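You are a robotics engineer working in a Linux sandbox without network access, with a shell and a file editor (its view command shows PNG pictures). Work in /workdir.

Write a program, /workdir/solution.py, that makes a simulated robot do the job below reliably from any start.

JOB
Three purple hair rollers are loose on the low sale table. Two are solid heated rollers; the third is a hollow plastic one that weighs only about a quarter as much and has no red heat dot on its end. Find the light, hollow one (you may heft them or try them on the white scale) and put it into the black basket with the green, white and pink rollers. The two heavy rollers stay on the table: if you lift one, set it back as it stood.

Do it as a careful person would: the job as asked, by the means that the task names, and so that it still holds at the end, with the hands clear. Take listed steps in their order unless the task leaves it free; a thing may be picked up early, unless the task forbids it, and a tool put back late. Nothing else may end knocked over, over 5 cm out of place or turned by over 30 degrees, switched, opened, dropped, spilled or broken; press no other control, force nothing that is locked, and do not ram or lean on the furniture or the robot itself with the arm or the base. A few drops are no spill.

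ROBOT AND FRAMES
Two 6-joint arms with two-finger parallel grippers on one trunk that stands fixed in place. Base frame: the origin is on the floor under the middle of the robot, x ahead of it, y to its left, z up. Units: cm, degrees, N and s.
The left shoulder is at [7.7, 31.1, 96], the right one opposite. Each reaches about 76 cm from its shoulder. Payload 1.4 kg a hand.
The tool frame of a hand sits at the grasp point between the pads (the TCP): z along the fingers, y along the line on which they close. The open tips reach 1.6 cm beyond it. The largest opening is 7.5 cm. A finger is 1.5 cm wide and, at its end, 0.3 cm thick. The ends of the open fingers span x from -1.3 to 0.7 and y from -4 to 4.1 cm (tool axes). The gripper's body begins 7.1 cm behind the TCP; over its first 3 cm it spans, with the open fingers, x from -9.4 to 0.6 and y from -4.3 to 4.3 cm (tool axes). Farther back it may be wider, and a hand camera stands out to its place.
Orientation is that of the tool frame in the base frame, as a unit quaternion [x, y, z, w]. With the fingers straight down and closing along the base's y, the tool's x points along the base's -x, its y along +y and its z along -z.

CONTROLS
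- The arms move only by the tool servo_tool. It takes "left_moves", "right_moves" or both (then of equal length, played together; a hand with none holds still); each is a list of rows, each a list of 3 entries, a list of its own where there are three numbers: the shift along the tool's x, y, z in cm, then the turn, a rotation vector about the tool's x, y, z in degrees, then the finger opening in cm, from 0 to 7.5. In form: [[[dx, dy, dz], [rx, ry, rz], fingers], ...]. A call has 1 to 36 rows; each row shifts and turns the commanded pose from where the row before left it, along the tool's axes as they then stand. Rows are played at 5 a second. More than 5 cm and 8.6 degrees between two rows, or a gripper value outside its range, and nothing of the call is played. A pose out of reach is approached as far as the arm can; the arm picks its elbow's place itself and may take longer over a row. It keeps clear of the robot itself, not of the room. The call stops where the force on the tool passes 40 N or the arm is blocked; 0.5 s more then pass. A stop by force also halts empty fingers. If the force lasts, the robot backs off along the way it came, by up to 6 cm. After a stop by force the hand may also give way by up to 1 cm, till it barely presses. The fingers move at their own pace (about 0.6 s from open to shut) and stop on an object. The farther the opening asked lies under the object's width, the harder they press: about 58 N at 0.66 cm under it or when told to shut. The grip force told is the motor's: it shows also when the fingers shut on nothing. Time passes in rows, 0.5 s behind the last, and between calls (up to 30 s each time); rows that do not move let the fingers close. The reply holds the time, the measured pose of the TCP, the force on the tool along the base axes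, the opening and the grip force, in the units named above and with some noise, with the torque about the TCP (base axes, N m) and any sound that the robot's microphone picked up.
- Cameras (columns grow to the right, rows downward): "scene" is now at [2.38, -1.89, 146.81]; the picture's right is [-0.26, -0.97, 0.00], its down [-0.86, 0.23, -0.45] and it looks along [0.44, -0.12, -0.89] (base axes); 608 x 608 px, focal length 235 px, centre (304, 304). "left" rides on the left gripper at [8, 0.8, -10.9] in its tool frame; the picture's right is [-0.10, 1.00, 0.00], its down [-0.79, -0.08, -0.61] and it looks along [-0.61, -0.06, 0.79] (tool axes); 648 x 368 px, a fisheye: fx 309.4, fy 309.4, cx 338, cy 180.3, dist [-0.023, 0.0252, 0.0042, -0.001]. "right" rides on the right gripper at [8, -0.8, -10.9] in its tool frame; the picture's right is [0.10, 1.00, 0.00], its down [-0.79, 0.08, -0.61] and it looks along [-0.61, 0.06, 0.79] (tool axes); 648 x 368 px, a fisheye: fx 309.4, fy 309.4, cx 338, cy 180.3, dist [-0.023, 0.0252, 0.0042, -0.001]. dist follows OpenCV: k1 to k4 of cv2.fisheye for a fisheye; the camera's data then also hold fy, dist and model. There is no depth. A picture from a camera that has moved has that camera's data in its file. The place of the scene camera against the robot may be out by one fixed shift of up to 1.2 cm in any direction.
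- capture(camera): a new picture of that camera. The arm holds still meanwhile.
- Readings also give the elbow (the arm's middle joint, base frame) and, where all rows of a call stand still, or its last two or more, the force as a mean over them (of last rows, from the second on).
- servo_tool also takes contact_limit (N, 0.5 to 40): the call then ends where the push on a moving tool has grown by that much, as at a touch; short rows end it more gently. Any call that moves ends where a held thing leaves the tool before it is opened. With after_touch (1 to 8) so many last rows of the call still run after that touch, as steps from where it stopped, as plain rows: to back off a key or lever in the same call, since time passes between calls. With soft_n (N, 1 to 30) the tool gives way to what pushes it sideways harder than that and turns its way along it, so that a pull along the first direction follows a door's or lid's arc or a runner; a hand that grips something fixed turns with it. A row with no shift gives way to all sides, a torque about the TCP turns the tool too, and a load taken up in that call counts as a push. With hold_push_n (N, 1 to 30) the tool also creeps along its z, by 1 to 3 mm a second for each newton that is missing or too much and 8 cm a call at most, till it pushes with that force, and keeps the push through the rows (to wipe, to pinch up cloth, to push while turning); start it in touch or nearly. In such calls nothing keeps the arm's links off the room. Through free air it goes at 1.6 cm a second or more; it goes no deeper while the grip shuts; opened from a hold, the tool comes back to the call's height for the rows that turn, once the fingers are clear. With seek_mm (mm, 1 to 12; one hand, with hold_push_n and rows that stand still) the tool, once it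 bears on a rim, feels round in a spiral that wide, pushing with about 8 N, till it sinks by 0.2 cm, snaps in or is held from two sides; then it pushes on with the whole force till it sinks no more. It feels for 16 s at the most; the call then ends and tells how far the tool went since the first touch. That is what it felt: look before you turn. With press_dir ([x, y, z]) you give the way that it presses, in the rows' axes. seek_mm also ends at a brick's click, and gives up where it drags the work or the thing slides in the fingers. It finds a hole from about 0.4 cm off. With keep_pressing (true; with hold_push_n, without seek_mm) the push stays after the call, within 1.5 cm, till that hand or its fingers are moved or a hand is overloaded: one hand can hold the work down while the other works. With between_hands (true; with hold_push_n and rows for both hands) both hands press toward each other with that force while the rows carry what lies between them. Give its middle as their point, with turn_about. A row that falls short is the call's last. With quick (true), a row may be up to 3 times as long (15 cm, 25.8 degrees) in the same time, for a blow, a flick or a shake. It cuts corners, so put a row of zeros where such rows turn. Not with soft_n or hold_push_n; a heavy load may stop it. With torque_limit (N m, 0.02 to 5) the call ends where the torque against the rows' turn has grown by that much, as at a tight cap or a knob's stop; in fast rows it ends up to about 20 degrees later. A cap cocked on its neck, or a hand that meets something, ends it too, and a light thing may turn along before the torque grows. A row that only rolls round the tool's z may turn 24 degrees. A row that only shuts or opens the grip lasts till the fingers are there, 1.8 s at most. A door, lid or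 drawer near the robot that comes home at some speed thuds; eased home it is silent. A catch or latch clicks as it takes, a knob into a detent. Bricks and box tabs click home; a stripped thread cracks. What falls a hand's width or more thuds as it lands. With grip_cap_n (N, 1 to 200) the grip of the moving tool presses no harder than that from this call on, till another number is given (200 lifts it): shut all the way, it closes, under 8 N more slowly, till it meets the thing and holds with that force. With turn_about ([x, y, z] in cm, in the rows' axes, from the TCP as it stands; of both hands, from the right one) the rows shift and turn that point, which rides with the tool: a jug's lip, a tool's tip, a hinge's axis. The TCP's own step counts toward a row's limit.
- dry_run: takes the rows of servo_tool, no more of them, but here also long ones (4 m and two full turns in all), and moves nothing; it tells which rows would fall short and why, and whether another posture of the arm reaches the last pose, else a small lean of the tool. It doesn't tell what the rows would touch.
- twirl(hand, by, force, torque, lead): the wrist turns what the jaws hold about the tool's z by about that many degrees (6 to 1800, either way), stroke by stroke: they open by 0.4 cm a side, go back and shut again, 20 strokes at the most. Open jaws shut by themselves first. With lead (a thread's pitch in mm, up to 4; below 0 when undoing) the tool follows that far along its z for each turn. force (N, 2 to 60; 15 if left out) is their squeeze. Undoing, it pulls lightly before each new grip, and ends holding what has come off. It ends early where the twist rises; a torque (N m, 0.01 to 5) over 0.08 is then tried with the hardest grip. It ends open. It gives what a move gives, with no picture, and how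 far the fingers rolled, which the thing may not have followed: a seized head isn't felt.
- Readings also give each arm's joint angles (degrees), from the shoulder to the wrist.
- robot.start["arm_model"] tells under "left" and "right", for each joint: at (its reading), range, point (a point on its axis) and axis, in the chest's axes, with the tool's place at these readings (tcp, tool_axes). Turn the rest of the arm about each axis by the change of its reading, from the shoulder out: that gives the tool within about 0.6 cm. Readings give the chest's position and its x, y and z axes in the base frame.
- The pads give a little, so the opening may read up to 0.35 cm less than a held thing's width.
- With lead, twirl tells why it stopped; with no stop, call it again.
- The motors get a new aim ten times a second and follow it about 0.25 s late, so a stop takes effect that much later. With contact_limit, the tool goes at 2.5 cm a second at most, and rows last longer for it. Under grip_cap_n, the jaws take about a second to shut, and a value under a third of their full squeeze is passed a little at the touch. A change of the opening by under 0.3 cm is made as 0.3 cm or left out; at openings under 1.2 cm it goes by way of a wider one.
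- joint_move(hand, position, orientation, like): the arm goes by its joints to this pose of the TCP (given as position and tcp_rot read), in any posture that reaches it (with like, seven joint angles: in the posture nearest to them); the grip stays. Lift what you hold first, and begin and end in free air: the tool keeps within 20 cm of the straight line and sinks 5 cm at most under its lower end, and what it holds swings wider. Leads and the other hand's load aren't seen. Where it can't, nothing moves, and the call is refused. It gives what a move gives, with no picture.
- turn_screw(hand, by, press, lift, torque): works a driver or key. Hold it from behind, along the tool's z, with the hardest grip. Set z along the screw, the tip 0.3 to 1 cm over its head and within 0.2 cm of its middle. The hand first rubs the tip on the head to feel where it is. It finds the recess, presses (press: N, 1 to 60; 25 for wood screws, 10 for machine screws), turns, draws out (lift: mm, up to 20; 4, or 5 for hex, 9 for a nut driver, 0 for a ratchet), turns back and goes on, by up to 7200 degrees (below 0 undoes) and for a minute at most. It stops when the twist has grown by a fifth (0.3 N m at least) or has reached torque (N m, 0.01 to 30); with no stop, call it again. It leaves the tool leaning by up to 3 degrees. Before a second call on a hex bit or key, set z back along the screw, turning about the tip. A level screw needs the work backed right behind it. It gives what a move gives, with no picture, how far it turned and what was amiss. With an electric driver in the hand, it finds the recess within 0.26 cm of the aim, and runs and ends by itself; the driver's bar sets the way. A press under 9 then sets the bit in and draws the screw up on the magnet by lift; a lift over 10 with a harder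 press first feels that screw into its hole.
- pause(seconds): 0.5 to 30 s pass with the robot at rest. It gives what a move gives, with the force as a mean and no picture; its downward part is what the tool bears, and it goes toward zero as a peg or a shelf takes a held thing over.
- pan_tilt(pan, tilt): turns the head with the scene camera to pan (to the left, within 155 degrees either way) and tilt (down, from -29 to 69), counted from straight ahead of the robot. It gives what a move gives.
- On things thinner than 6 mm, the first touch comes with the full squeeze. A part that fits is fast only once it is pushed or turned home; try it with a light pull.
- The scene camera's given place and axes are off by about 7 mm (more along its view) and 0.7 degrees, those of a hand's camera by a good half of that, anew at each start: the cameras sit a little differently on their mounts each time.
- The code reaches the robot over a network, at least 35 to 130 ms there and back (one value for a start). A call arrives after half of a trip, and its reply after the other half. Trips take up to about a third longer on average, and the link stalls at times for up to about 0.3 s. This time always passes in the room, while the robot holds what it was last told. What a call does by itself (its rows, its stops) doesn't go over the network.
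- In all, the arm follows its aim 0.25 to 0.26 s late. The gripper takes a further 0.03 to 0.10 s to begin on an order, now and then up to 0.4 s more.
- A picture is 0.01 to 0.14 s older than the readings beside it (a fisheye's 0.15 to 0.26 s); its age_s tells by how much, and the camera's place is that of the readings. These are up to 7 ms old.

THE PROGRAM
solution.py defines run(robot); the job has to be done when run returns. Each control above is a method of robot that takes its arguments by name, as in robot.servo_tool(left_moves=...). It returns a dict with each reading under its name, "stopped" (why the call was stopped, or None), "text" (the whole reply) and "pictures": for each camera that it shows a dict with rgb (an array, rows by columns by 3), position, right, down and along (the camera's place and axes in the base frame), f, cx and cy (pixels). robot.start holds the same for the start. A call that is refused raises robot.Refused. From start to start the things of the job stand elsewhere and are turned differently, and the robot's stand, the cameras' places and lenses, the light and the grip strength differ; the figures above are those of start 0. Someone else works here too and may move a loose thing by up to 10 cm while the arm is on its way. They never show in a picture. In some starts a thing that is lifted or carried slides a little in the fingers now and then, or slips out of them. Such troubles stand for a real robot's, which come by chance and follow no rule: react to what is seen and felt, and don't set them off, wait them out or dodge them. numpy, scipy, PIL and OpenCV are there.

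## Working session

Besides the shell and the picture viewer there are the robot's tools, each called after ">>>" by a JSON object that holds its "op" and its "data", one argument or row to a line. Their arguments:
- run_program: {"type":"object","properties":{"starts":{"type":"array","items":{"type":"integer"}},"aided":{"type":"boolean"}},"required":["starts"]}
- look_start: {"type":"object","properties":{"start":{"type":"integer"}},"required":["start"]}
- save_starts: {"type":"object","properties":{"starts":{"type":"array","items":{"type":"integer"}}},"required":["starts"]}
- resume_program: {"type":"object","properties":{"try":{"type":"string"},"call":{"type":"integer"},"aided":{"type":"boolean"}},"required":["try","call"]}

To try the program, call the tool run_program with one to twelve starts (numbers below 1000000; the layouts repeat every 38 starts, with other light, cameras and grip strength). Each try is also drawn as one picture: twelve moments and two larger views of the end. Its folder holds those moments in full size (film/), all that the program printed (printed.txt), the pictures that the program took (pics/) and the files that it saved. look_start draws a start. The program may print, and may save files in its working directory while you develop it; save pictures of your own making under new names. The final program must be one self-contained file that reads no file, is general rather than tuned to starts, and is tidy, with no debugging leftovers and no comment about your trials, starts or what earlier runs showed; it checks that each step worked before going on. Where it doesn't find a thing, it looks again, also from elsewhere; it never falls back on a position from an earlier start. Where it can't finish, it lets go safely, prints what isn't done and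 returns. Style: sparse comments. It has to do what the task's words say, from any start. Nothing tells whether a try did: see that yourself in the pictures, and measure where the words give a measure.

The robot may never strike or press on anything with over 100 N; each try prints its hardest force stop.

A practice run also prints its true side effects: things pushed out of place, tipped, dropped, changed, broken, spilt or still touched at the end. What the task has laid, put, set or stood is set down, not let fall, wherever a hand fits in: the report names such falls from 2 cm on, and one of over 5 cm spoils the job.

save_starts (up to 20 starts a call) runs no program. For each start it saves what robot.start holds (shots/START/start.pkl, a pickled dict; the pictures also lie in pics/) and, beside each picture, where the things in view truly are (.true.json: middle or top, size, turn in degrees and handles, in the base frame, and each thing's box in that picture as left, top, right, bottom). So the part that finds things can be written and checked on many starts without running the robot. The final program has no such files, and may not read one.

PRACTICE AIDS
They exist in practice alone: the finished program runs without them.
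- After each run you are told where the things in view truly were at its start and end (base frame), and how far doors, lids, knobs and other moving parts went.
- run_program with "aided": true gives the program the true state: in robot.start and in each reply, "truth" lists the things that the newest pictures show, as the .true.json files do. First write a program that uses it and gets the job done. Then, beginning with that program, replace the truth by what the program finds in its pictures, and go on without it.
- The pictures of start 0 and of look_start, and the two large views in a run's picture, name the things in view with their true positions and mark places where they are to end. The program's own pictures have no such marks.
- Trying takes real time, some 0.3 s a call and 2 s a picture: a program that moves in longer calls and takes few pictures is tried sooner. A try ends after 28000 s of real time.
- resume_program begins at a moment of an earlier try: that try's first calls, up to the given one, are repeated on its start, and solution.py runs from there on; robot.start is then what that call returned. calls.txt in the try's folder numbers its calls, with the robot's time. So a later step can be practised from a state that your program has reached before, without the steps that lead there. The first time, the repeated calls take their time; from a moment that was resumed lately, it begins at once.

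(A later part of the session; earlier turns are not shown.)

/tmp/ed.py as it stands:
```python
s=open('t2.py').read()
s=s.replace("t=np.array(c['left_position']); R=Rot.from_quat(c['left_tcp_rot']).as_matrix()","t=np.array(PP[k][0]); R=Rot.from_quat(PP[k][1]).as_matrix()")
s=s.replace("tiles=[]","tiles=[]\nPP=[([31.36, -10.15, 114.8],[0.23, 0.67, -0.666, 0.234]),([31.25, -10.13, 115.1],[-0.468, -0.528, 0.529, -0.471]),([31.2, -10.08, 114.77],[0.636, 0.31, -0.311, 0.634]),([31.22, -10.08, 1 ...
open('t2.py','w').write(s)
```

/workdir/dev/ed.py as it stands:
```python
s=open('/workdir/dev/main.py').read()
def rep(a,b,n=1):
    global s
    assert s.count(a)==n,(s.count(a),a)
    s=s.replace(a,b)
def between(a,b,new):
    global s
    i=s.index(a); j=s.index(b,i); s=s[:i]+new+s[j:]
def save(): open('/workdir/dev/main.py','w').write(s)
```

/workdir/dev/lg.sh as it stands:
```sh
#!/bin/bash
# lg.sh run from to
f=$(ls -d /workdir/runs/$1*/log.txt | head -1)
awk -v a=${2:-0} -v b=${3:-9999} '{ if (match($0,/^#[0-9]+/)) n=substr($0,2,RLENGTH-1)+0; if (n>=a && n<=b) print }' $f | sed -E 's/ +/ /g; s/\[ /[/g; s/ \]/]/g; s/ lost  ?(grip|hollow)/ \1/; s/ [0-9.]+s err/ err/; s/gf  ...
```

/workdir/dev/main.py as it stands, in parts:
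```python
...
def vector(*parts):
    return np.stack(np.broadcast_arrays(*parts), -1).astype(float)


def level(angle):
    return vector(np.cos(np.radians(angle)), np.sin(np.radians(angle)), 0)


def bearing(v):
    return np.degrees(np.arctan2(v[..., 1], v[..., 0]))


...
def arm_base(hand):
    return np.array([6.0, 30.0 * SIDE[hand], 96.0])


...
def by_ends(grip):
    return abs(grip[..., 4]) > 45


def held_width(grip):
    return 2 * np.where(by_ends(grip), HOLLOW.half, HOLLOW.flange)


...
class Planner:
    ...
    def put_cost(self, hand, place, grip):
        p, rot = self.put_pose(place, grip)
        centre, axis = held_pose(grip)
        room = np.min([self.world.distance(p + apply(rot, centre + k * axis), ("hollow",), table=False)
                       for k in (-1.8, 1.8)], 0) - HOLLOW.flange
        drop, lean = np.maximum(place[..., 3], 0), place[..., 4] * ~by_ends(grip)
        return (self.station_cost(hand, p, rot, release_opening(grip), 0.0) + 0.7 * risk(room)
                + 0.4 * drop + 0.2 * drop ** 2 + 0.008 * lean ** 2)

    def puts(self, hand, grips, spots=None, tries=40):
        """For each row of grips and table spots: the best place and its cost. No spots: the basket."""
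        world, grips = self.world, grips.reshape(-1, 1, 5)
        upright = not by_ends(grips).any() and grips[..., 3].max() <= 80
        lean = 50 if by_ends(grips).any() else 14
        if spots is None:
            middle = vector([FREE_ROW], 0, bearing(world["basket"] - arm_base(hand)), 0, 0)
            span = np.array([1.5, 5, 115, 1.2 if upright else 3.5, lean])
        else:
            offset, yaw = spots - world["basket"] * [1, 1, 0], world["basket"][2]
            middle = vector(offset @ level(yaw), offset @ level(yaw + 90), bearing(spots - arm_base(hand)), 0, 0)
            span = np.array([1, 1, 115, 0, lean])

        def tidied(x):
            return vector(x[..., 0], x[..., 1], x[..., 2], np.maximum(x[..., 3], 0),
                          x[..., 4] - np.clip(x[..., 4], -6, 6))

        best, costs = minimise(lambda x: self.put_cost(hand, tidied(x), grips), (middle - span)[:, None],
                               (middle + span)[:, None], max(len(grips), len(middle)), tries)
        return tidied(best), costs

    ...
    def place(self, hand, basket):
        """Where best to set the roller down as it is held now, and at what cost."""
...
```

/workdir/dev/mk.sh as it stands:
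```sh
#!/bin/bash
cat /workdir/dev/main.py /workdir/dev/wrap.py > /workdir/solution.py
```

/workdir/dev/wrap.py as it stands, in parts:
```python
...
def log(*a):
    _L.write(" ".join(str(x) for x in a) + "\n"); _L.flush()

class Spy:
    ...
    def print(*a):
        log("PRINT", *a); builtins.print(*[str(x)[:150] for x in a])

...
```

>>> {"op": "run_program", "data": {
  "starts": [76,79,80,81,82,83,84,85,86,87,88,89]
}}

```text
start 76: the program ran to its end; ended at 64 s after 51 calls; force stops 0; side effects: none; picture: runs/025_start76/film.png
truly, at the start (base frame, cm): hair roller middle [65.5, 11.3, 73.2], turned 3.0 degrees; roller basket middle [65.6, -9.7, 75.0], turned 167.0 degrees; heated roller middle [48.6, 8.4, 73.0], turned 77.0 degrees; heated roller middle [75.3, 12.2, 73.0], turned 53.0 degrees; hair roller middle [57.1, -11.3, 73.5], turned 167.0 degrees; hair roller middle [58.7, -4.5, 73.5], turned 167.0 degrees; hair roller middle [67.4, -13.8, 73.5], turned 167.0 degrees
truly, at the end (base frame, cm): hair roller middle [62.9, -9.1, 73.5], turned 6.0 degrees; roller basket middle [65.6, -9.7, 75.0], turned 167.0 degrees; heated roller middle [48.6, 8.4, 73.0], turned 77.0 degrees; heated roller middle [75.3, 12.2, 73.0], turned 53.0 degrees; hair net box middle [36.4, 66.1, 118.0], turned -4.0 degrees; hair net box middle [35.2, 66.2, 88.5], turned -7.0 degrees; hair clip box middle [25.4, 66.6, 121.5], turned -2.0 degrees; hair roller middle [57.1, -11.3, 73.5], turned 167.0 degrees; hair clip box middle [24.4, 67.0, 86.7], turned -4.0 degrees
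Done: the hollow roller is in the basket.
calls 51 pictures 34 t 64.0

start 79: the program ran to its end; ended at 115 s after 89 calls; force stops 0; side effects: none; picture: runs/025_start79/film.png
truly, at the start (base frame, cm): hair roller middle [68.4, 1.4, 73.2], turned 122.0 degrees; roller basket middle [62.9, -21.2, 75.0], turned -178.0 degrees; heated roller middle [50.3, 8.3, 73.0], turned -41.0 degrees; heated roller middle [82.5, 2.6, 73.0], turned -99.0 degrees; hair clip box middle [29.0, 64.2, 86.7], turned -5.0 degrees; hair net box middle [39.9, 63.2, 88.5], turned -8.0 degrees; perm rod box middle [17.0, 65.4, 85.0], turned -3.0 degrees; hair net box middle [41.0, 63.1, 118.0], turned -5.0 degrees; hair bead box middle [3.7, 66.6, 88.5], turned -8.0 degrees; hair roller middle [54.9, -17.9, 73.5], turned -178.0 degrees; hair roller middle [55.1, -24.9, 73.5], turned -178.0 degrees
truly, at the end (base frame, cm): hair roller middle [60.2, -21.2, 73.5], turned 109.0 degrees; roller basket middle [62.9, -21.2, 75.0], turned -178.0 degrees; heated roller middle [50.3, 8.3, 73.0], turned -41.0 degrees; heated roller middle [82.5, 2.6, 73.0], turned -99.0 degrees; hair roller middle [55.1, -24.9, 73.5], turned -178.0 degrees; hair net box middle [41.0, 63.1, 118.0], turned -5.0 degrees; hair net box middle [39.9, 63.2, 88.5], turned -8.0 degrees; hair roller middle [54.9, -17.9, 73.5], turned -178.0 degrees
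Done: the hollow roller is in the basket.
calls 89 pictures 59 t 114.8

start 80: the program ran to its end; ended at 69 s after 51 calls; force stops 0; side effects: none; picture: runs/025_start80/film.png
truly, at the start (base frame, cm): hair roller middle [68.6, -1.2, 73.2], turned -66.0 degrees; roller basket middle [69.7, -20.3, 75.0], turned -12.0 degrees; heated roller middle [49.7, -6.4, 73.0], turned -73.0 degrees; heated roller middle [86.5, 4.2, 73.0], turned -117.0 degrees; hair clip box middle [27.6, 62.4, 86.7], turned -6.0 degrees; hair net box middle [38.5, 61.3, 88.5], turned -8.0 degrees; perm rod box middle [15.6, 63.6, 85.0], turned -3.0 degrees; hair net box middle [39.6, 61.2, 118.0], turned -5.0 degrees; hair roller middle [61.1, -22.0, 73.5], turned -12.0 degrees; hair roller middle [62.6, -15.2, 73.5], turned -12.0 degrees
truly, at the end (base frame, cm): hair roller middle [72.7, -20.5, 73.5], turned -18.0 degrees; roller basket middle [69.7, -20.3, 75.0], turned -12.0 degrees; heated roller middle [49.7, -6.4, 73.0], turned -73.0 degrees; heated roller middle [86.5, 4.2, 73.0], turned -117.0 degrees; hair net box middle [39.6, 61.2, 118.0], turned -5.0 degrees; hair net box middle [38.5, 61.3, 88.5], turned -8.0 degrees; hair clip box middle [27.6, 62.4, 86.7], turned -6.0 degrees; hair clip box middle [28.7, 61.9, 121.5], turned -4.0 degrees
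truly, parts that move: dye scale tare button slides from 0 (shut) to 2 (open) mm: -0 at the start, -0 to -0 on the way, -0 at the end
Done: the hollow roller is in the basket.
calls 51 pictures 34 t 69.2

start 81: the program ran to its end; ended at 65 s after 51 calls; force stops 0; side effects: none; picture: runs/025_start81/film.png
truly, at the start (base frame, cm): hair roller middle [59.8, 11.3, 73.2], turned 0.0 degrees; roller basket middle [59.1, -11.4, 75.0], turned -170.0 degrees; heated roller middle [52.9, 8.4, 73.0], turned -1.0 degrees; heated roller middle [72.0, 12.5, 73.0], turned -178.0 degrees; hair roller middle [50.7, -9.4, 73.5], turned -170.0 degrees; hair roller middle [52.0, -16.2, 73.5], turned -170.0 degrees
truly, at the end (base frame, cm): hair roller middle [56.3, -11.2, 73.5], turned -46.0 degrees; roller basket middle [59.1, -11.4, 75.0], turned -170.0 degrees; heated roller middle [52.9, 8.4, 73.0], turned -1.0 degrees; heated roller middle [72.0, 12.5, 73.0], turned -178.0 degrees; hair roller middle [52.0, -16.2, 73.5], turned -170.0 degrees; hair net box middle [30.9, 66.3, 118.0], turned 4.0 degrees; hair net box middle [29.8, 66.2, 88.5], turned 1.0 degrees; hair roller middle [50.7, -9.4, 73.5], turned -170.0 degrees; hair clip box middle [20.0, 65.2, 121.5], turned 6.0 degrees; hair clip box middle [18.9, 65.5, 86.7], turned 4.0 degrees; hair roller middle [62.4, -14.4, 73.5], turned -170.0 degrees
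truly, parts that move: dye scale tare button slides from 0 (shut) to 2 (open) mm: -0 at the start, -0 to -0 on the way, -0 at the end
Done: the hollow roller is in the basket.
calls 51 pictures 34 t 64.3

start 82: the program ran to its end; ended at 83 s after 59 calls; force stops 0; side effects: none; picture: runs/025_start82/film.png
truly, at the start (base frame, cm): hair roller middle [74.1, 11.9, 73.2], turned -56.0 degrees; roller basket middle [65.8, -12.6, 75.0], turned 54.0 degrees; heated roller middle [62.7, 10.0, 73.0], turned -50.0 degrees; heated roller middle [88.6, 6.9, 73.0], turned -179.0 degrees; hair clip box middle [27.5, 66.7, 86.7], turned -2.0 degrees; hair net box middle [38.4, 66.3, 88.5], turned -5.0 degrees; perm rod box middle [15.4, 67.1, 85.0], turned 0.0 degrees; hair net box middle [39.5, 66.3, 118.0], turned -2.0 degrees; hair bead box middle [2.1, 67.6, 88.5], turned -4.0 degrees; hair roller middle [58.2, -16.9, 73.5], turned 54.0 degrees; hair roller middle [61.4, -12.7, 73.5], turned 54.0 degrees; hair roller middle [63.9, -21.1, 73.5], turned 54.0 degrees; hair roller middle [67.0, -16.8, 73.5], turned 54.0 degrees
truly, at the end (base frame, cm): hair roller middle [70.6, -12.2, 72.4], turned -123.0 degrees; roller basket middle [65.8, -12.6, 75.0], turned 54.0 degrees; heated roller middle [62.7, 10.0, 73.0], turned -50.0 degrees; heated roller middle [88.6, 6.9, 73.0], turned -179.0 degrees; hair roller middle [58.3, -16.9, 73.5], turned 54.0 degrees; hair net box middle [38.4, 66.3, 88.5], turned -5.0 degrees; hair net box middle [39.5, 66.3, 118.0], turned -2.0 degrees; hair roller middle [63.9, -21.1, 73.5], turned 54.0 degrees; hair clip box middle [27.5, 66.7, 86.7], turned -2.0 degrees; hair clip box middle [28.6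, 66.3, 121.5], turned 0.0 degrees
Trying again: not where it was: hollow
Done: the hollow roller is in the basket.
calls 59 pictures 38 t 83.0

start 83: the program ran to its end; ended at 119 s after 89 calls; force stops 0; side effects: none; picture: runs/025_start83/film.png
truly, at the start (base frame, cm): hair roller middle [70.8, 2.9, 73.2], turned -22.0 degrees; roller basket middle [52.5, -16.3, 75.0], turned -178.0 degrees; heated roller middle [55.6, 11.3, 73.0], turned -179.0 degrees; heated roller middle [84.5, 4.9, 73.0], turned 146.0 degrees; hair net box middle [30.4, 63.9, 88.5], turned -5.0 degrees; hair clip box middle [19.5, 64.4, 86.7], turned -2.0 degrees; hair roller middle [44.7, -20.1, 73.5], turned -178.0 degrees; hair roller middle [44.5, -13.1, 73.5], turned -178.0 degrees; perm rod box middle [7.4, 65.0, 85.0], turned 0.0 degrees; hair roller middle [55.3, -19.8, 73.5], turned -178.0 degrees; hair roller middle [55.1, -12.8, 73.5], turned -178.0 degrees; hair roller middle [60.6, -19.6, 73.5], turned -178.0 degrees; hair roller middle [60.4, -12.6, 73.5], turned -178.0 degrees
truly, at the end (base frame, cm): hair roller middle [49.5, -16.6, 73.5], turned -81.0 degrees; roller basket middle [52.5, -16.3, 75.0], turned -178.0 degrees; heated roller middle [55.6, 11.3, 73.0], turned -179.0 degrees; heated roller middle [84.5, 4.9, 73.0], turned 146.0 degrees; hair roller middle [44.7, -20.1, 73.5], turned -178.0 degrees; hair roller middle [44.5, -13.1, 73.5], turned -178.0 degrees; hair roller middle [55.3, -19.8, 73.5], turned -178.0 degrees; hair net box middle [30.4, 63.9, 88.5], turned -5.0 degrees; hair net box middle [31.5, 63.9, 118.0], turned -2.0 degrees; hair roller middle [60.6, -19.6, 73.5], turned -178.0 degrees; hair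 roller middle [55.1, -12.8, 73.5], turned -178.0 degrees
truly, parts that move: dye scale tare button slides from 0 (shut) to 2 (open) mm: -0 at the start, -0 to -0 on the way, -0 at the end
Done: the hollow roller is in the basket.
calls 89 pictures 59 t 118.9

start 84: the program ran to its end; ended at 119 s after 89 calls; force stops 0; side effects: none; picture: runs/025_start84/film.png
truly, at the start (base frame, cm): hair roller middle [67.7, 2.1, 73.2], turned 116.0 degrees; roller basket middle [68.3, -17.9, 75.0], turned 74.0 degrees; heated roller middle [56.5, 3.8, 73.0], turned 84.0 degrees; heated roller middle [79.4, 1.8, 73.0], turned -48.0 degrees; hair clip box middle [30.8, 62.8, 86.7], turned -5.0 degrees; hair net box middle [41.6, 61.7, 88.5], turned -8.0 degrees; perm rod box middle [18.8, 63.9, 85.0], turned -3.0 degrees; hair bead box middle [5.5, 65.1, 88.5], turned -8.0 degrees; hair roller middle [62.7, -24.6, 73.5], turned 74.0 degrees; hair roller middle [64.2, -19.5, 73.5], turned 74.0 degrees
truly, at the end (base frame, cm): hair roller middle [68.7, -15.7, 73.5], turned 153.0 degrees; roller basket middle [68.3, -17.9, 75.0], turned 74.0 degrees; heated roller middle [56.5, 3.8, 73.0], turned 84.0 degrees; heated roller middle [79.4, 1.8, 73.0], turned -48.0 degrees; hair net box middle [41.6, 61.7, 88.5], turned -8.0 degrees; hair net box middle [42.8, 61.6, 118.0], turned -5.0 degrees; hair clip box middle [30.8, 62.8, 86.7], turned -5.0 degrees; hair clip box middle [31.8, 62.3, 121.5], turned -4.0 degrees; hair roller middle [62.7, -24.6, 73.5], turned 74.0 degrees; perm rod box middle [19.8, 63.9, 119.7], turned -4.0 degrees; hair roller middle [64.2, -19.5, 73.5], turned 74.0 degrees; perm rod box middle [18.8, 63.9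, 85.0], turned -3.0 degrees; hair roller middle [69.5, -26.5, 73.5], turned 74.0 degrees
Done: the hollow roller is in the basket.
calls 89 pictures 59 t 118.7

start 85: the program ran to its end; ended at 64 s after 51 calls; force stops 0; side effects: none; picture: runs/025_start85/film.png
truly, at the start (base frame, cm): hair roller middle [73.9, 16.0, 73.2], turned 179.0 degrees; roller basket middle [59.1, -6.5, 75.0], turned -3.0 degrees; heated roller middle [72.9, 10.1, 73.0], turned -81.0 degrees; heated roller middle [80.3, 12.8, 73.0], turned -71.0 degrees; hair roller middle [50.9, -9.6, 73.5], turned -3.0 degrees; hair roller middle [51.2, -2.6, 73.5], turned -3.0 degrees; hair roller middle [56.2, -9.9, 73.5], turned -3.0 degrees; hair roller middle [56.5, -2.9, 73.5], turned -3.0 degrees; hair roller middle [66.8, -10.4, 73.5], turned -3.0 degrees
truly, at the end (base frame, cm): hair roller middle [61.3, -6.0, 73.5], turned 133.0 degrees; roller basket middle [59.1, -6.5, 75.0], turned -3.0 degrees; heated roller middle [72.9, 10.1, 73.0], turned -81.0 degrees; heated roller middle [80.3, 12.8, 73.0], turned -71.0 degrees; hair roller middle [50.9, -9.6, 73.5], turned -3.0 degrees; hair roller middle [51.2, -2.6, 73.5], turned -3.0 degrees; hair net box middle [34.0, 69.9, 118.0], turned 0.0 degrees; hair net box middle [32.8, 69.9, 88.5], turned -3.0 degrees
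Done: the hollow roller is in the basket.
calls 51 pictures 34 t 63.5

start 86: the program ran to its end; ended at 146 s after 102 calls; force stops 0; side effects: none; picture: runs/025_start86/film.png
truly, at the start (base frame, cm): hair roller middle [65.2, 6.4, 73.2], turned 111.0 degrees; roller basket middle [64.3, -14.1, 75.0], turned -107.0 degrees; heated roller middle [58.1, 6.2, 73.0], turned 121.0 degrees; heated roller middle [81.1, 10.4, 73.0], turned -141.0 degrees; hair roller middle [58.6, -20.6, 73.5], turned -107.0 degrees; hair roller middle [61.8, -10.5, 73.5], turned -107.0 degrees; hair roller middle [63.3, -5.4, 73.5], turned -107.0 degrees; hair roller middle [65.3, -22.6, 73.5], turned -107.0 degrees
truly, at the end (base frame, cm): hair roller middle [63.6, -16.1, 73.5], turned -148.0 degrees; roller basket middle [64.3, -14.1, 75.0], turned -107.0 degrees; heated roller middle [58.1, 6.2, 73.0], turned 121.0 degrees; heated roller middle [81.1, 10.4, 73.0], turned -141.0 degrees; hair net box middle [37.8, 64.3, 88.5], turned -4.0 degrees; hair net box middle [38.9, 64.3, 118.0], turned 0.0 degrees
truly, parts that move: dye scale tare button slides from 0 (shut) to 2 (open) mm: -0 at the start, -0 to -0 on the way, -0 at the end
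Trying again: not where it was: hollow
Done: the hollow roller is in the basket.
calls 102 pictures 66 t 146.0

start 87: the program ran to its end; ended at 138 s after 96 calls; force stops 0; side effects: none; picture: runs/025_start87/film.png
truly, at the start (base frame, cm): hair roller middle [64.8, 5.5, 73.2], turned -36.0 degrees; roller basket middle [62.7, -16.5, 75.0], turned -19.0 degrees; heated roller middle [56.5, 3.3, 73.0], turned 82.0 degrees; heated roller middle [77.5, 4.1, 73.0], turned 165.0 degrees; hair roller middle [54.0, -17.2, 73.5], turned -19.0 degrees; hair roller middle [56.3, -10.6, 73.5], turned -19.0 degrees; hair roller middle [59.0, -18.9, 73.5], turned -19.0 degrees; hair roller middle [61.3, -12.3, 73.5], turned -19.0 degrees
truly, at the end (base frame, cm): hair roller middle [65.7, -17.4, 73.5], turned -14.0 degrees; roller basket middle [62.7, -16.5, 75.0], turned -19.0 degrees; heated roller middle [56.5, 3.3, 73.0], turned 82.0 degrees; heated roller middle [77.5, 4.1, 73.0], turned 165.0 degrees; hair net box middle [35.1, 63.2, 88.5], turned -4.0 degrees; hair net box middle [36.2, 63.2, 118.0], turned -1.0 degrees; hair clip box middle [24.2, 63.5, 86.7], turned -1.0 degrees; hair roller middle [54.0, -17.2, 73.5], turned -19.0 degrees; hair clip box middle [25.3, 63.1, 121.5], turned 1.0 degrees; hair roller middle [59.0, -18.9, 73.5], turned -19.0 degrees; hair roller middle [56.3, -10.6, 73.5], turned -19.0 degrees; perm rod box middle [13.1, 63.8, 119.7], turned 1.0 degrees; perm rod box middle [12.1, 63.7, 85.0], turned 1.0 degrees; hair roller middle [61.3, -12.3, 73.5], turned -19.0 degrees
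Trying again: not where it was: hollow
Done: the hollow roller is in the basket.
calls 96 pictures 63 t 137.1

start 88: the program ran to its end; ended at 68 s after 55 calls; force stops 0; side effects: none; picture: runs/025_start88/film.png
truly, at the start (base frame, cm): hair roller middle [65.5, 18.3, 73.2], turned 101.0 degrees; roller basket middle [53.9, -3.2, 75.0], turned -88.0 degrees; heated roller middle [55.8, 19.0, 73.0], turned -146.0 degrees; heated roller middle [74.4, 18.5, 73.0], turned -57.0 degrees; hair roller middle [50.6, -11.2, 73.5], turned -88.0 degrees; hair roller middle [50.3, -0.6, 73.5], turned -88.0 degrees; hair roller middle [50.2, 4.7, 73.5], turned -88.0 degrees; hair roller middle [57.6, -11.0, 73.5], turned -88.0 degrees; hair roller middle [57.3, -0.4, 73.5], turned -88.0 degrees; hair roller middle [57.2, 4.9, 73.5], turned -88.0 degrees
truly, at the end (base frame, cm): hair roller middle [53.3, -6.2, 73.5], turned 53.0 degrees; roller basket middle [53.9, -3.2, 75.0], turned -88.0 degrees; heated roller middle [55.8, 19.0, 73.0], turned -146.0 degrees; heated roller middle [74.4, 18.5, 73.0], turned -57.0 degrees; hair roller middle [50.2, 4.7, 73.5], turned -88.0 degrees; hair roller middle [50.6, -11.2, 73.5], turned -88.0 degrees; hair roller middle [57.2, 4.9, 73.5], turned -88.0 degrees; hair roller middle [50.3, -0.6, 73.5], turned -88.0 degrees; hair roller middle [57.6, -11.0, 73.5], turned -88.0 degrees
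Done: the hollow roller is in the basket.
calls 55 pictures 37 t 67.7

start 89: the program ran to its end; ended at 143 s after 101 calls; force stops 0; side effects: none; picture: runs/025_start89/film.png
truly, at the start (base frame, cm): hair roller middle [58.5, 1.6, 73.2], turned 68.0 degrees; roller basket middle [53.8, -15.3, 75.0], turned -170.0 degrees; heated roller middle [55.2, 10.8, 73.0], turned -176.0 degrees; heated roller middle [64.9, 7.7, 73.0], turned 20.0 degrees; hair roller middle [45.4, -13.2, 73.5], turned -170.0 degrees; hair roller middle [46.6, -20.1, 73.5], turned -170.0 degrees; hair roller middle [55.9, -11.4, 73.5], turned -170.0 degrees; hair roller middle [57.1, -18.3, 73.5], turned -170.0 degrees; hair roller middle [61.1, -10.5, 73.5], turned -170.0 degrees; hair roller middle [62.3, -17.4, 73.5], turned -170.0 degrees
truly, at the end (base frame, cm): hair roller middle [51.0, -15.8, 73.5], turned 91.0 degrees; roller basket middle [53.8, -15.3, 75.0], turned -170.0 degrees; heated roller middle [55.2, 10.8, 73.0], turned -176.0 degrees; heated roller middle [64.9, 7.7, 73.0], turned 20.0 degrees; hair roller middle [46.6, -20.1, 73.5], turned -170.0 degrees; hair net box middle [33.6, 62.4, 118.0], turned -2.0 degrees; hair net box middle [32.4, 62.4, 88.5], turned -5.0 degrees; hair roller middle [45.4, -13.2, 73.5], turned -170.0 degrees; hair roller middle [57.1, -18.3, 73.5], turned -170.0 degrees; hair clip box middle [21.5, 62.9, 86.7], turned -2.0 degrees; hair clip box middle [22.6, 62.5, 121.5], turned -1.0 degrees
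Trying again: not where it was: hollow
Done: the hollow roller is in the basket.
calls 101 pictures 66 t 143.1
```

```bash
cd /workdir/dev; cat > f.sh <<'E'
#!/bin/bash
W=260 /workdir/dev/lg.sh $1 $2 $3 | grep -v "idle\|see scene\|   fit " | sed -E 's/ basket off.*\]//; s/ F \[[^]]*\]//' | cut -c1-150
E
chmod +x f.sh; ./f.sh 025_start82 12 60
```

```text
< identify True -0.084 0.204 0.371 fit basket 141/144 |
< plan 3.4s left cost 3.18 grip [2.5 0. 1.01 68. 0.] heading -48 op 7.5
> pick
#14 t=33.3 left 3 rows -> [35.77, 25.58, 102.25] op 7.5 
< route 0.0s [68.88 11.91 82.5]
#15 t=38.9 left 25 rows -> [67.81, 11.4, 81.2] op 7.5  miss [0.01 0.24 -0.3] 0.6 gap 3.18 slack 4.96 | fit hollow 23/23 |
#16 see left err [0.5 -0.19 0.71 -0.27 1.97 3.15] hollow [72.96 7.4 73.2] fit hollow 20/21 |
#19 t=42.1 left 9 rows -> [69.8, 9.4, 78.91] op 7.5  miss [0.11 -0.02 0.16] 0.4 gap 2.43 slack 4.13 | fit hollow 25/26 |
#20 see left err [0.42 -0.41 0.59 -0.61 2.31 2.76] hollow [72.94 7.37 73.2] fit hollow 8/11 |
#23 t=45.1 left 8 rows -> [71.05, 8.03, 76.56] op 7.5  miss [-0. 0.03 0.06] 0.5 gap 1.27 slack 2.20 | fit hollow 33/35 |
#24 see left err [0.46 -0.45 0.71 -0.32 2.38 2.87] hollow [72.89 7.38 73.2] fit hollow 3/5 |
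#27 t=47.5 left 6 rows -> [71.78, 7.15, 75.26] op 7.5  miss [0.02 -0.03 -0.] 0.2 gap 0.71 slack 1.22 | fit hollow 27/38 |
#28 see left err [0.44 -0.43 0.66 -0.25 2.35 2.87] hollow [72.85 7.42 73.2] fit hollow 0/0 |
#31 t=51.6 left 3 rows -> [71.8, 7.17, 75.22] op 4.28 
#32 t=53.8 left 8 rows -> [71.67, 7.28, 77.64] op 4.28  miss [-0.12 0.1 -0.38] 0.6 gap 2.23 slack 1.83 |
> put left fit grip 26/32 |
< measure_grip 0.0s [2.37 -0.37 0.94 69.07 -0.07]
#33 see left err [0.38 -0.55 0.56 -0.28 2.09 2.82] lost 
< place 0.3s [2.65 -0.02 -36.82 1.2 0.37] cost 1.70
< route 0.0s [72.66 7.31 83.] [72.66 7.31 88.] [67.51 -9.57 88.] [67.51 -9.57 86.06]
#34 t=60.0 left 25 rows -> [66.78, -9.85, 85.74] op 4.28  miss [0.19 -0.2 0.32] 0.5 gap 2.11 slack 2.72 | fit grip 20/31 |
< measure_grip 0.0s [2.4 -0.36 0.92 69.25 -0.14] fit basket 1/1 |
#35 see left err [0.38 -0.55 0.56 -0.28 2.09 2.82] lost  fit basket 104/106 |
#38 t=62.7 left 7 rows -> [66.79, -9.81, 83.99] op 4.28  miss [0.01 0.12 0.09] 0.2 gap 2.33 slack 2.58 |
< measure_grip 0.0s [2.4 -0.36 0.89 69.27 -0.14] fit basket 0/0 |
#39 see left err [0.24 -0.34 0.64 -0.18 2.13 2.88] lost  fit basket 100/103 |
#42 t=66.0 left 10 rows -> [66.7, -10.02, 80.09] op 4.28  miss [-0.1 -0.13 -0.07] 0.2 gap 2.19 slack 1.95 |
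< measure_grip 0.0s [2.4 -0.36 0.89 69.27 -0.14] fit basket 0/0 |
#43 see left err [0.24 -0.36 0.6 -0.12 2.08 2.88] lost  fit basket 89/93 |
#46 t=68.8 left 7 rows -> [66.89, -9.72, 77.79] op 4.28  miss [0.11 0.14 -0.1] 0.3 gap 1.28 slack 1.52 |
< measure_grip 0.0s [2.4 -0.36 0.89 69.33 -0.14]
#47 see left err [0.24 -0.39 0.58 -0.09 2.05 2.89] lost 
#50 t=71.0 left 5 rows -> [66.58, -10.0, 76.99] op 4.28  miss [-0.2 -0.23 0.26] 0.4 gap 0.87 slack 1.44 |
< measure_grip 0.0s [2.4 -0.36 0.9 69.32 -0.13]
#51 see left err [0.24 -0.47 0.54 -0.1 1.95 2.84] lost 
> let_go left
#54 t=73.0 left 3 rows -> [66.9, -10.01, 77.55] op 5.77 
#55 t=76.4 left 14 rows -> [66.92, -9.82, 84.8] op 5.77  miss [0.02 0.19 -0.8] 0.4 gap 2.00 slack 2.64 |
> survey
< route 0.0s [67.65 -9.67 86.] [36.8 26.5 103.]
#56 t=83.0 left 30 rows -> [36.11, 26.14, 102.97] op 5.77  miss [-0.22 -0.1 0.39] 0.6 gap 21.73 slack 2.23 | fit basket 142/144 |
< identify True 0.000 0.300 0.419 fit basket 142/144 |
PRINT Done: the hollow roller is in the basket.
PRINT calls 59 pictures 38 t 83.0
```

```bash
cd /workdir/dev; cat > t39.py <<'E'
import glob,re,numpy as np
np.set_printoptions(suppress=True,precision=2,linewidth=200)
rel=[];grab=[];drops=[]
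for f in sorted(glob.glob('/workdir/runs/02[01256789]_*/log.txt')+glob.glob('/workdir/runs/03*/log.txt')):
    L=open(f).read().splitlines(); last=None; flag=False; miss=None; place=None
    for l in L:
        if l.startswith('> let_go'): flag=True
        m=re.match(r'< place \S+ \[(.*)\]',l)
        if m: place=np.array(m.group(1).split(),float)
        m=re.match(r'< adjust \[(.*)\]',l)
        if m and len(m.group(1).split())==5: place=place+np.array(m.group(1).split(),float)
        m=re.match(r'\s+miss \[(.*?)\]',l)
        if m: miss=float(m.group(1).split()[2])
        m=re.match(r'#\d+ t=\S+ (\w+) (\d+) rows -> \[(.*?)\] op (\S+)',l)
        if m:
            p=np.array(m.group(3).split(','),float); op=float(m.group(4))
            if flag: rel.append([*(p-last),miss,max(place[3],0)]); flag=False; drops.append((round(p[2]-last[2]+miss+max(place[3],0),2),f.split('/')[3]))
            elif m.group(2)=='3' and 3<op<5: grab.append([*(p-last),miss])
            last=p
for a in (rel,grab):
    a=np.array(a); print(len(a),a.mean(0),a.std(0),a.min(0),a.max(0))
print(sorted(drops)[-12:])
E
python t39.py
```

```text
62 [ 0.03 -0.    0.07  0.06  0.08] [0.08 0.08 0.1  0.12 0.21] [-0.16 -0.14 -0.11 -0.21  0.  ] [0.32 0.18 0.56 0.55 1.2 ]
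62 [0.06 0.04 0.11 0.02] [0.13 0.11 0.21 0.09] [-0.22 -0.29 -0.49 -0.25] [0.43 0.39 0.69 0.32]
[(np.float64(0.3), '025_start85'), (np.float64(0.36), '020_start43'), (np.float64(0.36), '022_start109'), (np.float64(0.4), '022_start106'), (np.float64(0.42), '020_start44'), (np.float64(0.45), '020_start48'), (np.float64(0.45), '022_start107'), (np.float64(0.85), '022_start102'), (np.float64(0.85), '022_start77'), (np.float64(0.95), '025_start80'), (np.float64(0.97), '022_start108'), (np.float64(2.02), '025_start82')]
```

```bash
cd /workdir/dev; cat > e5.py <<'E'
from ed import *
rep('''def held_width(grip):''','''def upright(grip):
    return ~by_ends(grip) & (grip[..., 3] <= 80)


def held_width(grip):''')
rep('''                + 0.4 * drop + 0.2 * drop ** 2 + 0.008 * lean ** 2)''','''                + 0.4 * drop + np.where(upright(grip), 0.9, 0.2) * drop ** 2 + 0.008 * lean ** 2)''')
rep('''        upright = not by_ends(grips).any() and grips[..., 3].max() <= 80
''','')
rep('''1.2 if upright else 3.5''','''1.2 if upright(grips).all() else 3.5''')
rep('''            middle = vector(offset @ level(yaw), offset @ level(yaw + 90), bearing(spots - arm_base(hand)), 0, 0)
''','''            middle = vector(offset @ level(yaw), offset @ level(yaw + 90),
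                            bearing(spots - arm_base(hand)), 0, 0)
''')
save()
E
python e5.py; python -c "import main"; ./mk.sh
```

```text
(no output)
```

>>> {"op": "run_program", "data": {
  "starts": [90,91,92,93,94,95,96,98,99,100,101,105]
}}

```text
start 90: the program ran to its end; ended at 122 s after 89 calls; force stops 0; side effects: none; picture: runs/026_start90/film.png
truly, at the start (base frame, cm): hair roller middle [68.3, 3.1, 73.2], turned -61.0 degrees; roller basket middle [65.4, -12.6, 75.0], turned 179.0 degrees; heated roller middle [53.8, 7.9, 73.0], turned -125.0 degrees; heated roller middle [80.9, 5.4, 73.0], turned -106.0 degrees; hair roller middle [57.5, -16.0, 73.5], turned 179.0 degrees; hair roller middle [57.6, -9.0, 73.5], turned 179.0 degrees
truly, at the end (base frame, cm): hair roller middle [62.4, -12.5, 73.5], turned -61.0 degrees; roller basket middle [65.4, -12.6, 75.0], turned 179.0 degrees; heated roller middle [53.8, 7.9, 73.0], turned -125.0 degrees; heated roller middle [80.9, 5.4, 73.0], turned -106.0 degrees; hair net box middle [25.4, 62.6, 118.0], turned 4.0 degrees; hair net box middle [24.3, 62.5, 88.5], turned 1.0 degrees
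Done: the hollow roller is in the basket.
calls 89 pictures 59 t 122.0

start 91: the program ran to its end; ended at 158 s after 109 calls; force stops 0; side effects: none; picture: runs/026_start91/film.png
truly, at the start (base frame, cm): hair roller middle [58.9, -4.6, 73.2], turned -81.0 degrees; roller basket middle [59.7, -22.2, 75.0], turned -1.0 degrees; heated roller middle [52.7, 8.0, 73.0], turned 165.0 degrees; heated roller middle [74.1, -1.4, 73.0], turned -48.0 degrees; hair roller middle [51.7, -25.5, 73.5], turned -1.0 degrees; hair roller middle [51.8, -18.6, 73.5], turned -1.0 degrees; hair roller middle [57.0, -25.6, 73.5], turned -1.0 degrees; hair roller middle [57.1, -18.6, 73.5], turned -1.0 degrees; hair roller middle [67.6, -25.8, 73.5], turned -1.0 degrees; hair roller middle [67.7, -18.8, 73.5], turned -1.0 degrees
truly, at the end (base frame, cm): hair roller middle [62.6, -22.2, 73.5], turned -51.0 degrees; roller basket middle [59.7, -22.2, 75.0], turned -1.0 degrees; heated roller middle [52.7, 8.0, 73.0], turned 165.0 degrees; heated roller middle [74.1, -1.4, 73.0], turned -48.0 degrees; hair roller middle [51.7, -25.6, 73.5], turned -1.0 degrees; hair roller middle [57.0, -25.6, 73.5], turned -1.0 degrees; hair roller middle [51.8, -18.6, 73.5], turned -1.0 degrees; hair net box middle [41.6, 62.5, 118.0], turned -5.0 degrees; hair net box middle [40.5, 62.6, 88.5], turned -8.0 degrees; hair clip box middle [30.7, 63.1, 121.5], turned -3.0 degrees; hair clip box middle [29.7, 63.6, 86.7], turned -5.0 degrees
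truly, parts that move: dye scale tare button slides from 0 (shut) to 2 (open) mm: -0 at the start, -0 to -0 on the way, -0 at the end
Trying again: not where it was: hollow
Done: the hollow roller is in the basket.
calls 109 pictures 72 t 157.3

start 92: the program ran to its end; ended at 150 s after 104 calls; force stops 0; side effects: none; picture: runs/026_start92/film.png
truly, at the start (base frame, cm): hair roller middle [62.3, 13.3, 73.2], turned 116.0 degrees; roller basket middle [66.4, -6.9, 75.0], turned 166.0 degrees; heated roller middle [52.1, 15.9, 73.0], turned -96.0 degrees; heated roller middle [77.1, 13.6, 73.0], turned 75.0 degrees; hair roller middle [57.9, -8.3, 73.5], turned 166.0 degrees; hair roller middle [59.7, -1.6, 73.5], turned 166.0 degrees; hair roller middle [68.2, -11.0, 73.5], turned 166.0 degrees
truly, at the end (base frame, cm): hair roller middle [63.9, -5.3, 73.5], turned 169.0 degrees; roller basket middle [66.4, -7.1, 75.0], turned 166.0 degrees; heated roller middle [52.1, 15.9, 73.0], turned -96.0 degrees; heated roller middle [77.1, 13.6, 73.0], turned 75.0 degrees
truly, parts that move: dye scale tare button slides from 0 (shut) to 2 (open) mm: -0 at the start, -0 to -0 on the way, -0 at the end
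Trying again: not where it was: hollow
Trying again: not where it was: hollow
Trying again: not where it was: hollow
Done: the hollow roller is in the basket.
calls 104 pictures 68 t 149.5

start 93: the program ran to its end; ended at 123 s after 89 calls; force stops 0; side effects: none; picture: runs/026_start93/film.png
truly, at the start (base frame, cm): hair roller middle [68.9, -3.0, 73.2], turned -41.0 degrees; roller basket middle [65.0, -18.0, 75.0], turned -6.0 degrees; heated roller middle [54.4, 3.7, 73.0], turned -117.0 degrees; heated roller middle [79.6, -2.9, 73.0], turned 118.0 degrees; hair clip box middle [28.7, 62.6, 86.7], turned -5.0 degrees; hair net box middle [39.5, 61.5, 88.5], turned -8.0 degrees; perm rod box middle [16.7, 63.8, 85.0], turned -3.0 degrees; hair net box middle [40.6, 61.4, 118.0], turned -5.0 degrees; hair bead box middle [3.4, 65.1, 88.5], turned -8.0 degrees; hair roller middle [56.7, -20.6, 73.5], turned -6.0 degrees; hair roller middle [57.4, -13.6, 73.5], turned -6.0 degrees; hair roller middle [61.9, -21.2, 73.5], turned -6.0 degrees; hair roller middle [62.7, -14.2, 73.5], turned -6.0 degrees
truly, at the end (base frame, cm): hair roller middle [67.2, -18.9, 73.5], turned 37.0 degrees; roller basket middle [65.0, -18.0, 75.0], turned -6.0 degrees; heated roller middle [54.4, 3.7, 73.0], turned -117.0 degrees; heated roller middle [79.6, -2.9, 73.0], turned 118.0 degrees; hair net box middle [40.6, 61.4, 118.0], turned -5.0 degrees; hair net box middle [39.5, 61.5, 88.5], turned -8.0 degrees; hair roller middle [56.7, -20.6, 73.5], turned -6.0 degrees; hair clip box middle [29.7, 62.2, 121.5], turned -4.0 degrees; hair clip box middle [28.7, 62.6, 86.7], turned -5.0 degrees; hair roller middle [61.9, -21.2, 73.5],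 turned -6.0 degrees; hair roller middle [57.4, -13.6, 73.5], turned -6.0 degrees; perm rod box middle [17.6, 63.9, 119.7], turned -4.0 degrees; hair roller middle [62.7, -14.2, 73.5], turned -6.0 degrees
truly, parts that move: dye scale tare button slides from 0 (shut) to 2 (open) mm: -0 at the start, -0 to -0 on the way, -0 at the end
Done: the hollow roller is in the basket.
calls 89 pictures 59 t 122.3

start 94: the program ran to its end; ended at 66 s after 51 calls; force stops 0; side effects: none; picture: runs/026_start94/film.png
truly, at the start (base frame, cm): hair roller middle [69.8, 20.7, 73.2], turned 138.0 degrees; roller basket middle [64.6, -3.5, 75.0], turned -57.0 degrees; heated roller middle [59.1, 16.9, 73.0], turned 17.0 degrees; heated roller middle [76.9, 17.7, 73.0], turned 20.0 degrees; hair roller middle [57.3, 1.4, 73.5], turned -57.0 degrees; hair roller middle [60.2, -3.1, 73.5], turned -57.0 degrees; hair roller middle [63.2, 5.1, 73.5], turned -57.0 degrees; hair roller middle [65.9, -12.0, 73.5], turned -57.0 degrees; hair roller middle [66.1, 0.7, 73.5], turned -57.0 degrees
truly, at the end (base frame, cm): hair roller middle [65.8, -6.2, 73.5], turned 153.0 degrees; roller basket middle [64.6, -3.5, 75.0], turned -57.0 degrees; heated roller middle [59.1, 16.9, 73.0], turned 17.0 degrees; heated roller middle [76.9, 17.7, 73.0], turned 20.0 degrees; hair roller middle [57.3, 1.4, 73.5], turned -57.0 degrees
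Done: the hollow roller is in the basket.
calls 51 pictures 34 t 65.5

start 95: the program ran to its end; ended at 84 s after 59 calls; force stops 0; side effects: none; picture: runs/026_start95/film.png
truly, at the start (base frame, cm): hair roller middle [61.7, 19.6, 73.2], turned 145.0 degrees; roller basket middle [56.9, -7.1, 75.0], turned 96.0 degrees; heated roller middle [44.7, 13.4, 73.0], turned -135.0 degrees; heated roller middle [54.5, 22.8, 73.0], turned 173.0 degrees; hair net box middle [21.2, 70.1, 88.5], turned 4.0 degrees; hair clip box middle [10.4, 68.8, 86.7], turned 7.0 degrees; perm rod box middle [-1.6, 67.4, 85.0], turned 9.0 degrees; hair roller middle [52.6, 0.4, 73.5], turned 96.0 degrees; hair roller middle [53.7, -10.1, 73.5], turned 96.0 degrees; hair roller middle [54.3, -15.4, 73.5], turned 96.0 degrees; hair roller middle [59.6, 1.2, 73.5], turned 96.0 degrees; hair roller middle [60.7, -9.4, 73.5], turned 96.0 degrees; hair roller middle [61.3, -14.6, 73.5], turned 96.0 degrees
truly, at the end (base frame, cm): hair roller middle [55.6, -4.2, 73.5], turned 141.0 degrees; roller basket middle [56.9, -7.1, 75.0], turned 96.0 degrees; heated roller middle [44.7, 13.4, 73.0], turned -135.0 degrees; heated roller middle [54.5, 22.8, 73.0], turned 173.0 degrees; hair roller middle [54.3, -15.4, 73.5], turned 96.0 degrees; hair roller middle [53.7, -10.1, 73.5], turned 96.0 degrees; hair roller middle [61.3, -14.6, 73.5], turned 96.0 degrees; hair net box middle [22.4, 70.2, 118.0], turned 7.0 degrees; hair net box middle [21.2, 70.1, 88.5], turned 4.0 degrees
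truly, parts that move: dye scale tare button slides from 0 (shut) to 2 (open) mm: -0 at the start, -0 to -0 on the way, -0 at the end
Trying again: not where it was: hollow
Done: the hollow roller is in the basket.
calls 59 pictures 39 t 83.5

start 96: the program ran to its end; ended at 67 s after 51 calls; force stops 0; side effects: none; picture: runs/026_start96/film.png
truly, at the start (base frame, cm): hair roller middle [57.5, 7.9, 73.2], turned -63.0 degrees; roller basket middle [59.4, -8.5, 75.0], turned -3.0 degrees; heated roller middle [49.8, 12.7, 73.0], turned -141.0 degrees; heated roller middle [79.8, 17.6, 73.0], turned -31.0 degrees; hair net box middle [27.7, 67.1, 88.5], turned 1.0 degrees; hair clip box middle [16.9, 66.3, 86.7], turned 4.0 degrees; hair roller middle [51.2, -11.5, 73.5], turned -3.0 degrees; perm rod box middle [4.8, 65.5, 85.0], turned 6.0 degrees; hair roller middle [51.6, -4.5, 73.5], turned -3.0 degrees; hair roller middle [56.5, -11.8, 73.5], turned -3.0 degrees; hair roller middle [56.9, -4.8, 73.5], turned -3.0 degrees; hair bead box middle [-8.5, 64.5, 88.5], turned 2.0 degrees
truly, at the end (base frame, cm): hair roller middle [62.0, -7.5, 73.5], turned -56.0 degrees; roller basket middle [59.4, -8.5, 75.0], turned -3.0 degrees; heated roller middle [49.8, 12.7, 73.0], turned -141.0 degrees; heated roller middle [79.8, 17.6, 73.0], turned -31.0 degrees; hair roller middle [51.2, -11.5, 73.5], turned -3.0 degrees; hair net box middle [28.9, 67.2, 118.0], turned 5.0 degrees; hair net box middle [27.7, 67.1, 88.5], turned 1.0 degrees; hair roller middle [56.5, -11.8, 73.5], turned -3.0 degrees; hair clip box middle [18.0, 66.0, 121.5], turned 6.0 degrees; hair roller middle [51.6, -4.5, 73.5], turned -3.0 degrees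; hair clip box middle [16.9, 66.3, 86.7], turned 4.0 degrees
truly, parts that move: dye scale tare button slides from 0 (shut) to 2 (open) mm: -0 at the start, -0 to -0 on the way, -0 at the end
Done: the hollow roller is in the basket.
calls 51 pictures 34 t 66.6

start 98: the program ran to its end; ended at 91 s after 59 calls; force stops 0; side effects: none; picture: runs/026_start98/film.png
truly, at the start (base frame, cm): hair roller middle [57.9, 13.2, 73.2], turned -72.0 degrees; roller basket middle [54.5, -10.8, 75.0], turned -69.0 degrees; heated roller middle [45.7, 12.6, 73.0], turned -169.0 degrees; heated roller middle [64.0, 17.3, 73.0], turned 170.0 degrees; hair net box middle [21.4, 64.5, 88.5], turned 2.0 degrees; hair clip box middle [10.6, 63.5, 86.7], turned 5.0 degrees; hair roller middle [50.3, -9.6, 73.5], turned -69.0 degrees; hair roller middle [48.3, -4.7, 73.5], turned -69.0 degrees; perm rod box middle [-1.4, 62.4, 85.0], turned 8.0 degrees; hair roller middle [54.2, -19.4, 73.5], turned -69.0 degrees; hair roller middle [56.8, -7.0, 73.5], turned -69.0 degrees; hair roller middle [54.9, -2.1, 73.5], turned -69.0 degrees; hair roller middle [60.7, -16.9, 73.5], turned -69.0 degrees
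truly, at the end (base frame, cm): hair roller middle [58.1, -12.0, 73.5], turned -164.0 degrees; roller basket middle [54.5, -10.8, 75.0], turned -69.0 degrees; heated roller middle [45.7, 12.6, 73.0], turned -169.0 degrees; heated roller middle [64.0, 17.3, 73.0], turned 170.0 degrees; hair roller middle [54.2, -19.4, 73.5], turned -69.0 degrees; hair net box middle [22.6, 64.6, 118.0], turned 6.0 degrees; hair net box middle [21.4, 64.5, 88.5], turned 2.0 degrees; hair roller middle [50.3, -9.6, 73.5], turned -69.0 degrees; hair roller middle [60.7, -16.9, 73.5], turned -69.0 degrees; hair roller middle [48.3, -4.7, 73.5], turned -69.0 degrees; hair clip box middle [10.6, 63.5, 86.7], turned 5.0 degrees; hair clip box middle [11.7, 63.2, 121.5], turned 7.0 degrees; hair roller middle [56.8, -7.0, 73.5], turned -69.0 degrees; hair roller middle [54.9, -2.1, 73.5], turned -69.0 degrees
truly, parts that move: dye scale tare button slides from 0 (shut) to 2 (open) mm: -0 at the start, -0 to -0 on the way, -0 at the end
Trying again: not where it was: hollow
Done: the hollow roller is in the basket.
calls 59 pictures 38 t 90.6

start 99: the program ran to its end; ended at 100 s after 63 calls; force stops 0; side effects: none; picture: runs/026_start99/film.png
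truly, at the start (base frame, cm): hair roller middle [75.1, 6.3, 73.2], turned 41.0 degrees; roller basket middle [70.3, -18.2, 75.0], turned -6.0 degrees; heated roller middle [63.1, -3.2, 73.0], turned 42.0 degrees; heated roller middle [89.4, 4.8, 73.0], turned 104.0 degrees
truly, at the end (base frame, cm): hair roller middle [72.6, -18.5, 73.5], turned 22.0 degrees; roller basket middle [70.3, -18.2, 75.0], turned -6.0 degrees; heated roller middle [63.1, -3.2, 73.0], turned 42.0 degrees; heated roller middle [89.4, 4.8, 73.0], turned 104.0 degrees; hair net box middle [38.9, 61.7, 88.5], turned -8.0 degrees; hair net box middle [40.0, 61.6, 118.0], turned -5.0 degrees; hair clip box middle [28.0, 62.8, 86.7], turned -5.0 degrees; hair clip box middle [29.1, 62.3, 121.5], turned -4.0 degrees; hair roller middle [62.0, -20.9, 73.5], turned -6.0 degrees; perm rod box middle [17.0, 63.9, 119.7], turned -4.0 degrees; perm rod box middle [16.0, 63.9, 85.0], turned -3.0 degrees; hair roller middle [62.7, -13.9, 73.5], turned -6.0 degrees; hair roller middle [67.3, -21.4, 73.5], turned -6.0 degrees
truly, parts that move: dye scale tare button slides from 0 (shut) to 2 (open) mm: -0 at the start, -0 to -0 on the way, -0 at the end
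Trying again: not where it was: hollow
Done: the hollow roller is in the basket.
calls 63 pictures 41 t 99.4

start 100: the program ran to its end; ended at 74 s after 52 calls; force stops 0; side effects: none; picture: runs/026_start100/film.png
truly, at the start (base frame, cm): hair roller middle [72.2, 15.2, 73.2], turned 2.0 degrees; roller basket middle [53.5, -13.1, 75.0], turned -87.0 degrees; heated roller middle [56.8, 10.3, 73.0], turned -62.0 degrees; heated roller middle [71.5, 8.4, 73.0], turned -137.0 degrees; hair roller middle [49.9, -10.6, 73.5], turned -87.0 degrees; hair roller middle [49.6, -5.3, 73.5], turned -87.0 degrees; hair roller middle [50.5, -21.1, 73.5], turned -87.0 degrees; hair roller middle [56.6, -4.9, 73.5], turned -87.0 degrees; hair roller middle [56.9, -10.2, 73.5], turned -87.0 degrees; hair roller middle [57.5, -20.8, 73.5], turned -87.0 degrees
truly, at the end (base frame, cm): hair roller middle [52.2, -15.3, 73.5], turned -9.0 degrees; roller basket middle [53.5, -13.1, 75.0], turned -87.0 degrees; heated roller middle [56.8, 10.3, 73.0], turned -62.0 degrees; heated roller middle [71.5, 8.4, 73.0], turned -137.0 degrees; hair roller middle [50.5, -21.1, 73.5], turned -87.0 degrees; hair net box middle [29.8, 66.9, 118.0], turned 1.0 degrees; hair net box middle [28.7, 66.9, 88.5], turned -2.0 degrees; hair roller middle [57.5, -20.8, 73.5], turned -87.0 degrees; hair roller middle [49.9, -10.6, 73.5], turned -87.0 degrees; hair clip box middle [18.9, 66.4, 121.5], turned 3.0 degrees; hair roller middle [49.6, -5.3, 73.5], turned -87.0 degrees; hair clip box middle [17.8, 66.8, 86.7], turned 1.0 degrees; hair roller middle [56.9, -10.2, 73.5], turned -87.0 degrees; hair roller middle [56.6, -4.9, 73.5], turned -87.0 degrees
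Done: the hollow roller is in the basket.
calls 52 pictures 34 t 73.7

start 101: the program ran to its end; ended at 137 s after 95 calls; force stops 0; side effects: none; picture: runs/026_start101/film.png
truly, at the start (base frame, cm): hair roller middle [62.1, 9.0, 73.2], turned -168.0 degrees; roller basket middle [52.1, -18.2, 75.0], turned 177.0 degrees; heated roller middle [51.7, 4.3, 73.0], turned 28.0 degrees; heated roller middle [71.1, 7.7, 73.0], turned 148.0 degrees; hair roller middle [44.4, -14.3, 73.5], turned 177.0 degrees; hair roller middle [44.0, -21.3, 73.5], turned 177.0 degrees; hair roller middle [54.9, -14.8, 73.5], turned 177.0 degrees; hair roller middle [54.6, -21.8, 73.5], turned 177.0 degrees
truly, at the end (base frame, cm): hair roller middle [49.6, -18.2, 73.5], turned 31.0 degrees; roller basket middle [52.1, -18.2, 75.0], turned 177.0 degrees; heated roller middle [51.7, 4.3, 73.0], turned 28.0 degrees; heated roller middle [71.1, 7.7, 73.0], turned 148.0 degrees; hair roller middle [44.0, -21.3, 73.5], turned 177.0 degrees; hair roller middle [54.6, -21.8, 73.5], turned 177.0 degrees
Done: the hollow roller is in the basket.
calls 95 pictures 62 t 136.8

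start 105: the program ran to its end; ended at 100 s after 59 calls; force stops 0; side effects: none; picture: runs/026_start105/film.png
truly, at the start (base frame, cm): hair roller middle [67.5, 13.4, 73.2], turned 78.0 degrees; roller basket middle [48.3, -10.3, 75.0], turned -105.0 degrees; heated roller middle [38.2, 14.8, 73.0], turned 113.0 degrees; heated roller middle [73.4, 14.9, 73.0], turned -4.0 degrees; hair roller middle [42.9, -17.0, 73.5], turned -105.0 degrees; hair roller middle [45.6, -6.8, 73.5], turned -105.0 degrees; hair roller middle [46.9, -1.7, 73.5], turned -105.0 degrees; hair roller middle [49.7, -18.8, 73.5], turned -105.0 degrees; hair roller middle [52.3, -8.5, 73.5], turned -105.0 degrees; hair roller middle [53.7, -3.4, 73.5], turned -105.0 degrees
truly, at the end (base frame, cm): hair roller middle [46.2, -12.6, 73.5], turned 6.0 degrees; roller basket middle [48.3, -10.3, 75.0], turned -105.0 degrees; heated roller middle [38.2, 14.8, 73.0], turned 113.0 degrees; heated roller middle [73.4, 14.9, 73.0], turned -4.0 degrees; hair roller middle [42.9, -17.0, 73.5], turned -105.0 degrees; hair roller middle [49.7, -18.8, 73.5], turned -105.0 degrees; hair roller middle [46.9, -1.7, 73.5], turned -105.0 degrees; hair roller middle [45.6, -6.8, 73.5], turned -105.0 degrees; hair roller middle [53.7, -3.4, 73.5], turned -105.0 degrees
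truly, parts that move: dye scale tare button slides from 0 (shut) to 2 (open) mm: -0 at the start, -0 to -0 on the way, -0 at the end
Trying again: not where it was: hollow
Done: the hollow roller is in the basket.
calls 59 pictures 38 t 99.5
```

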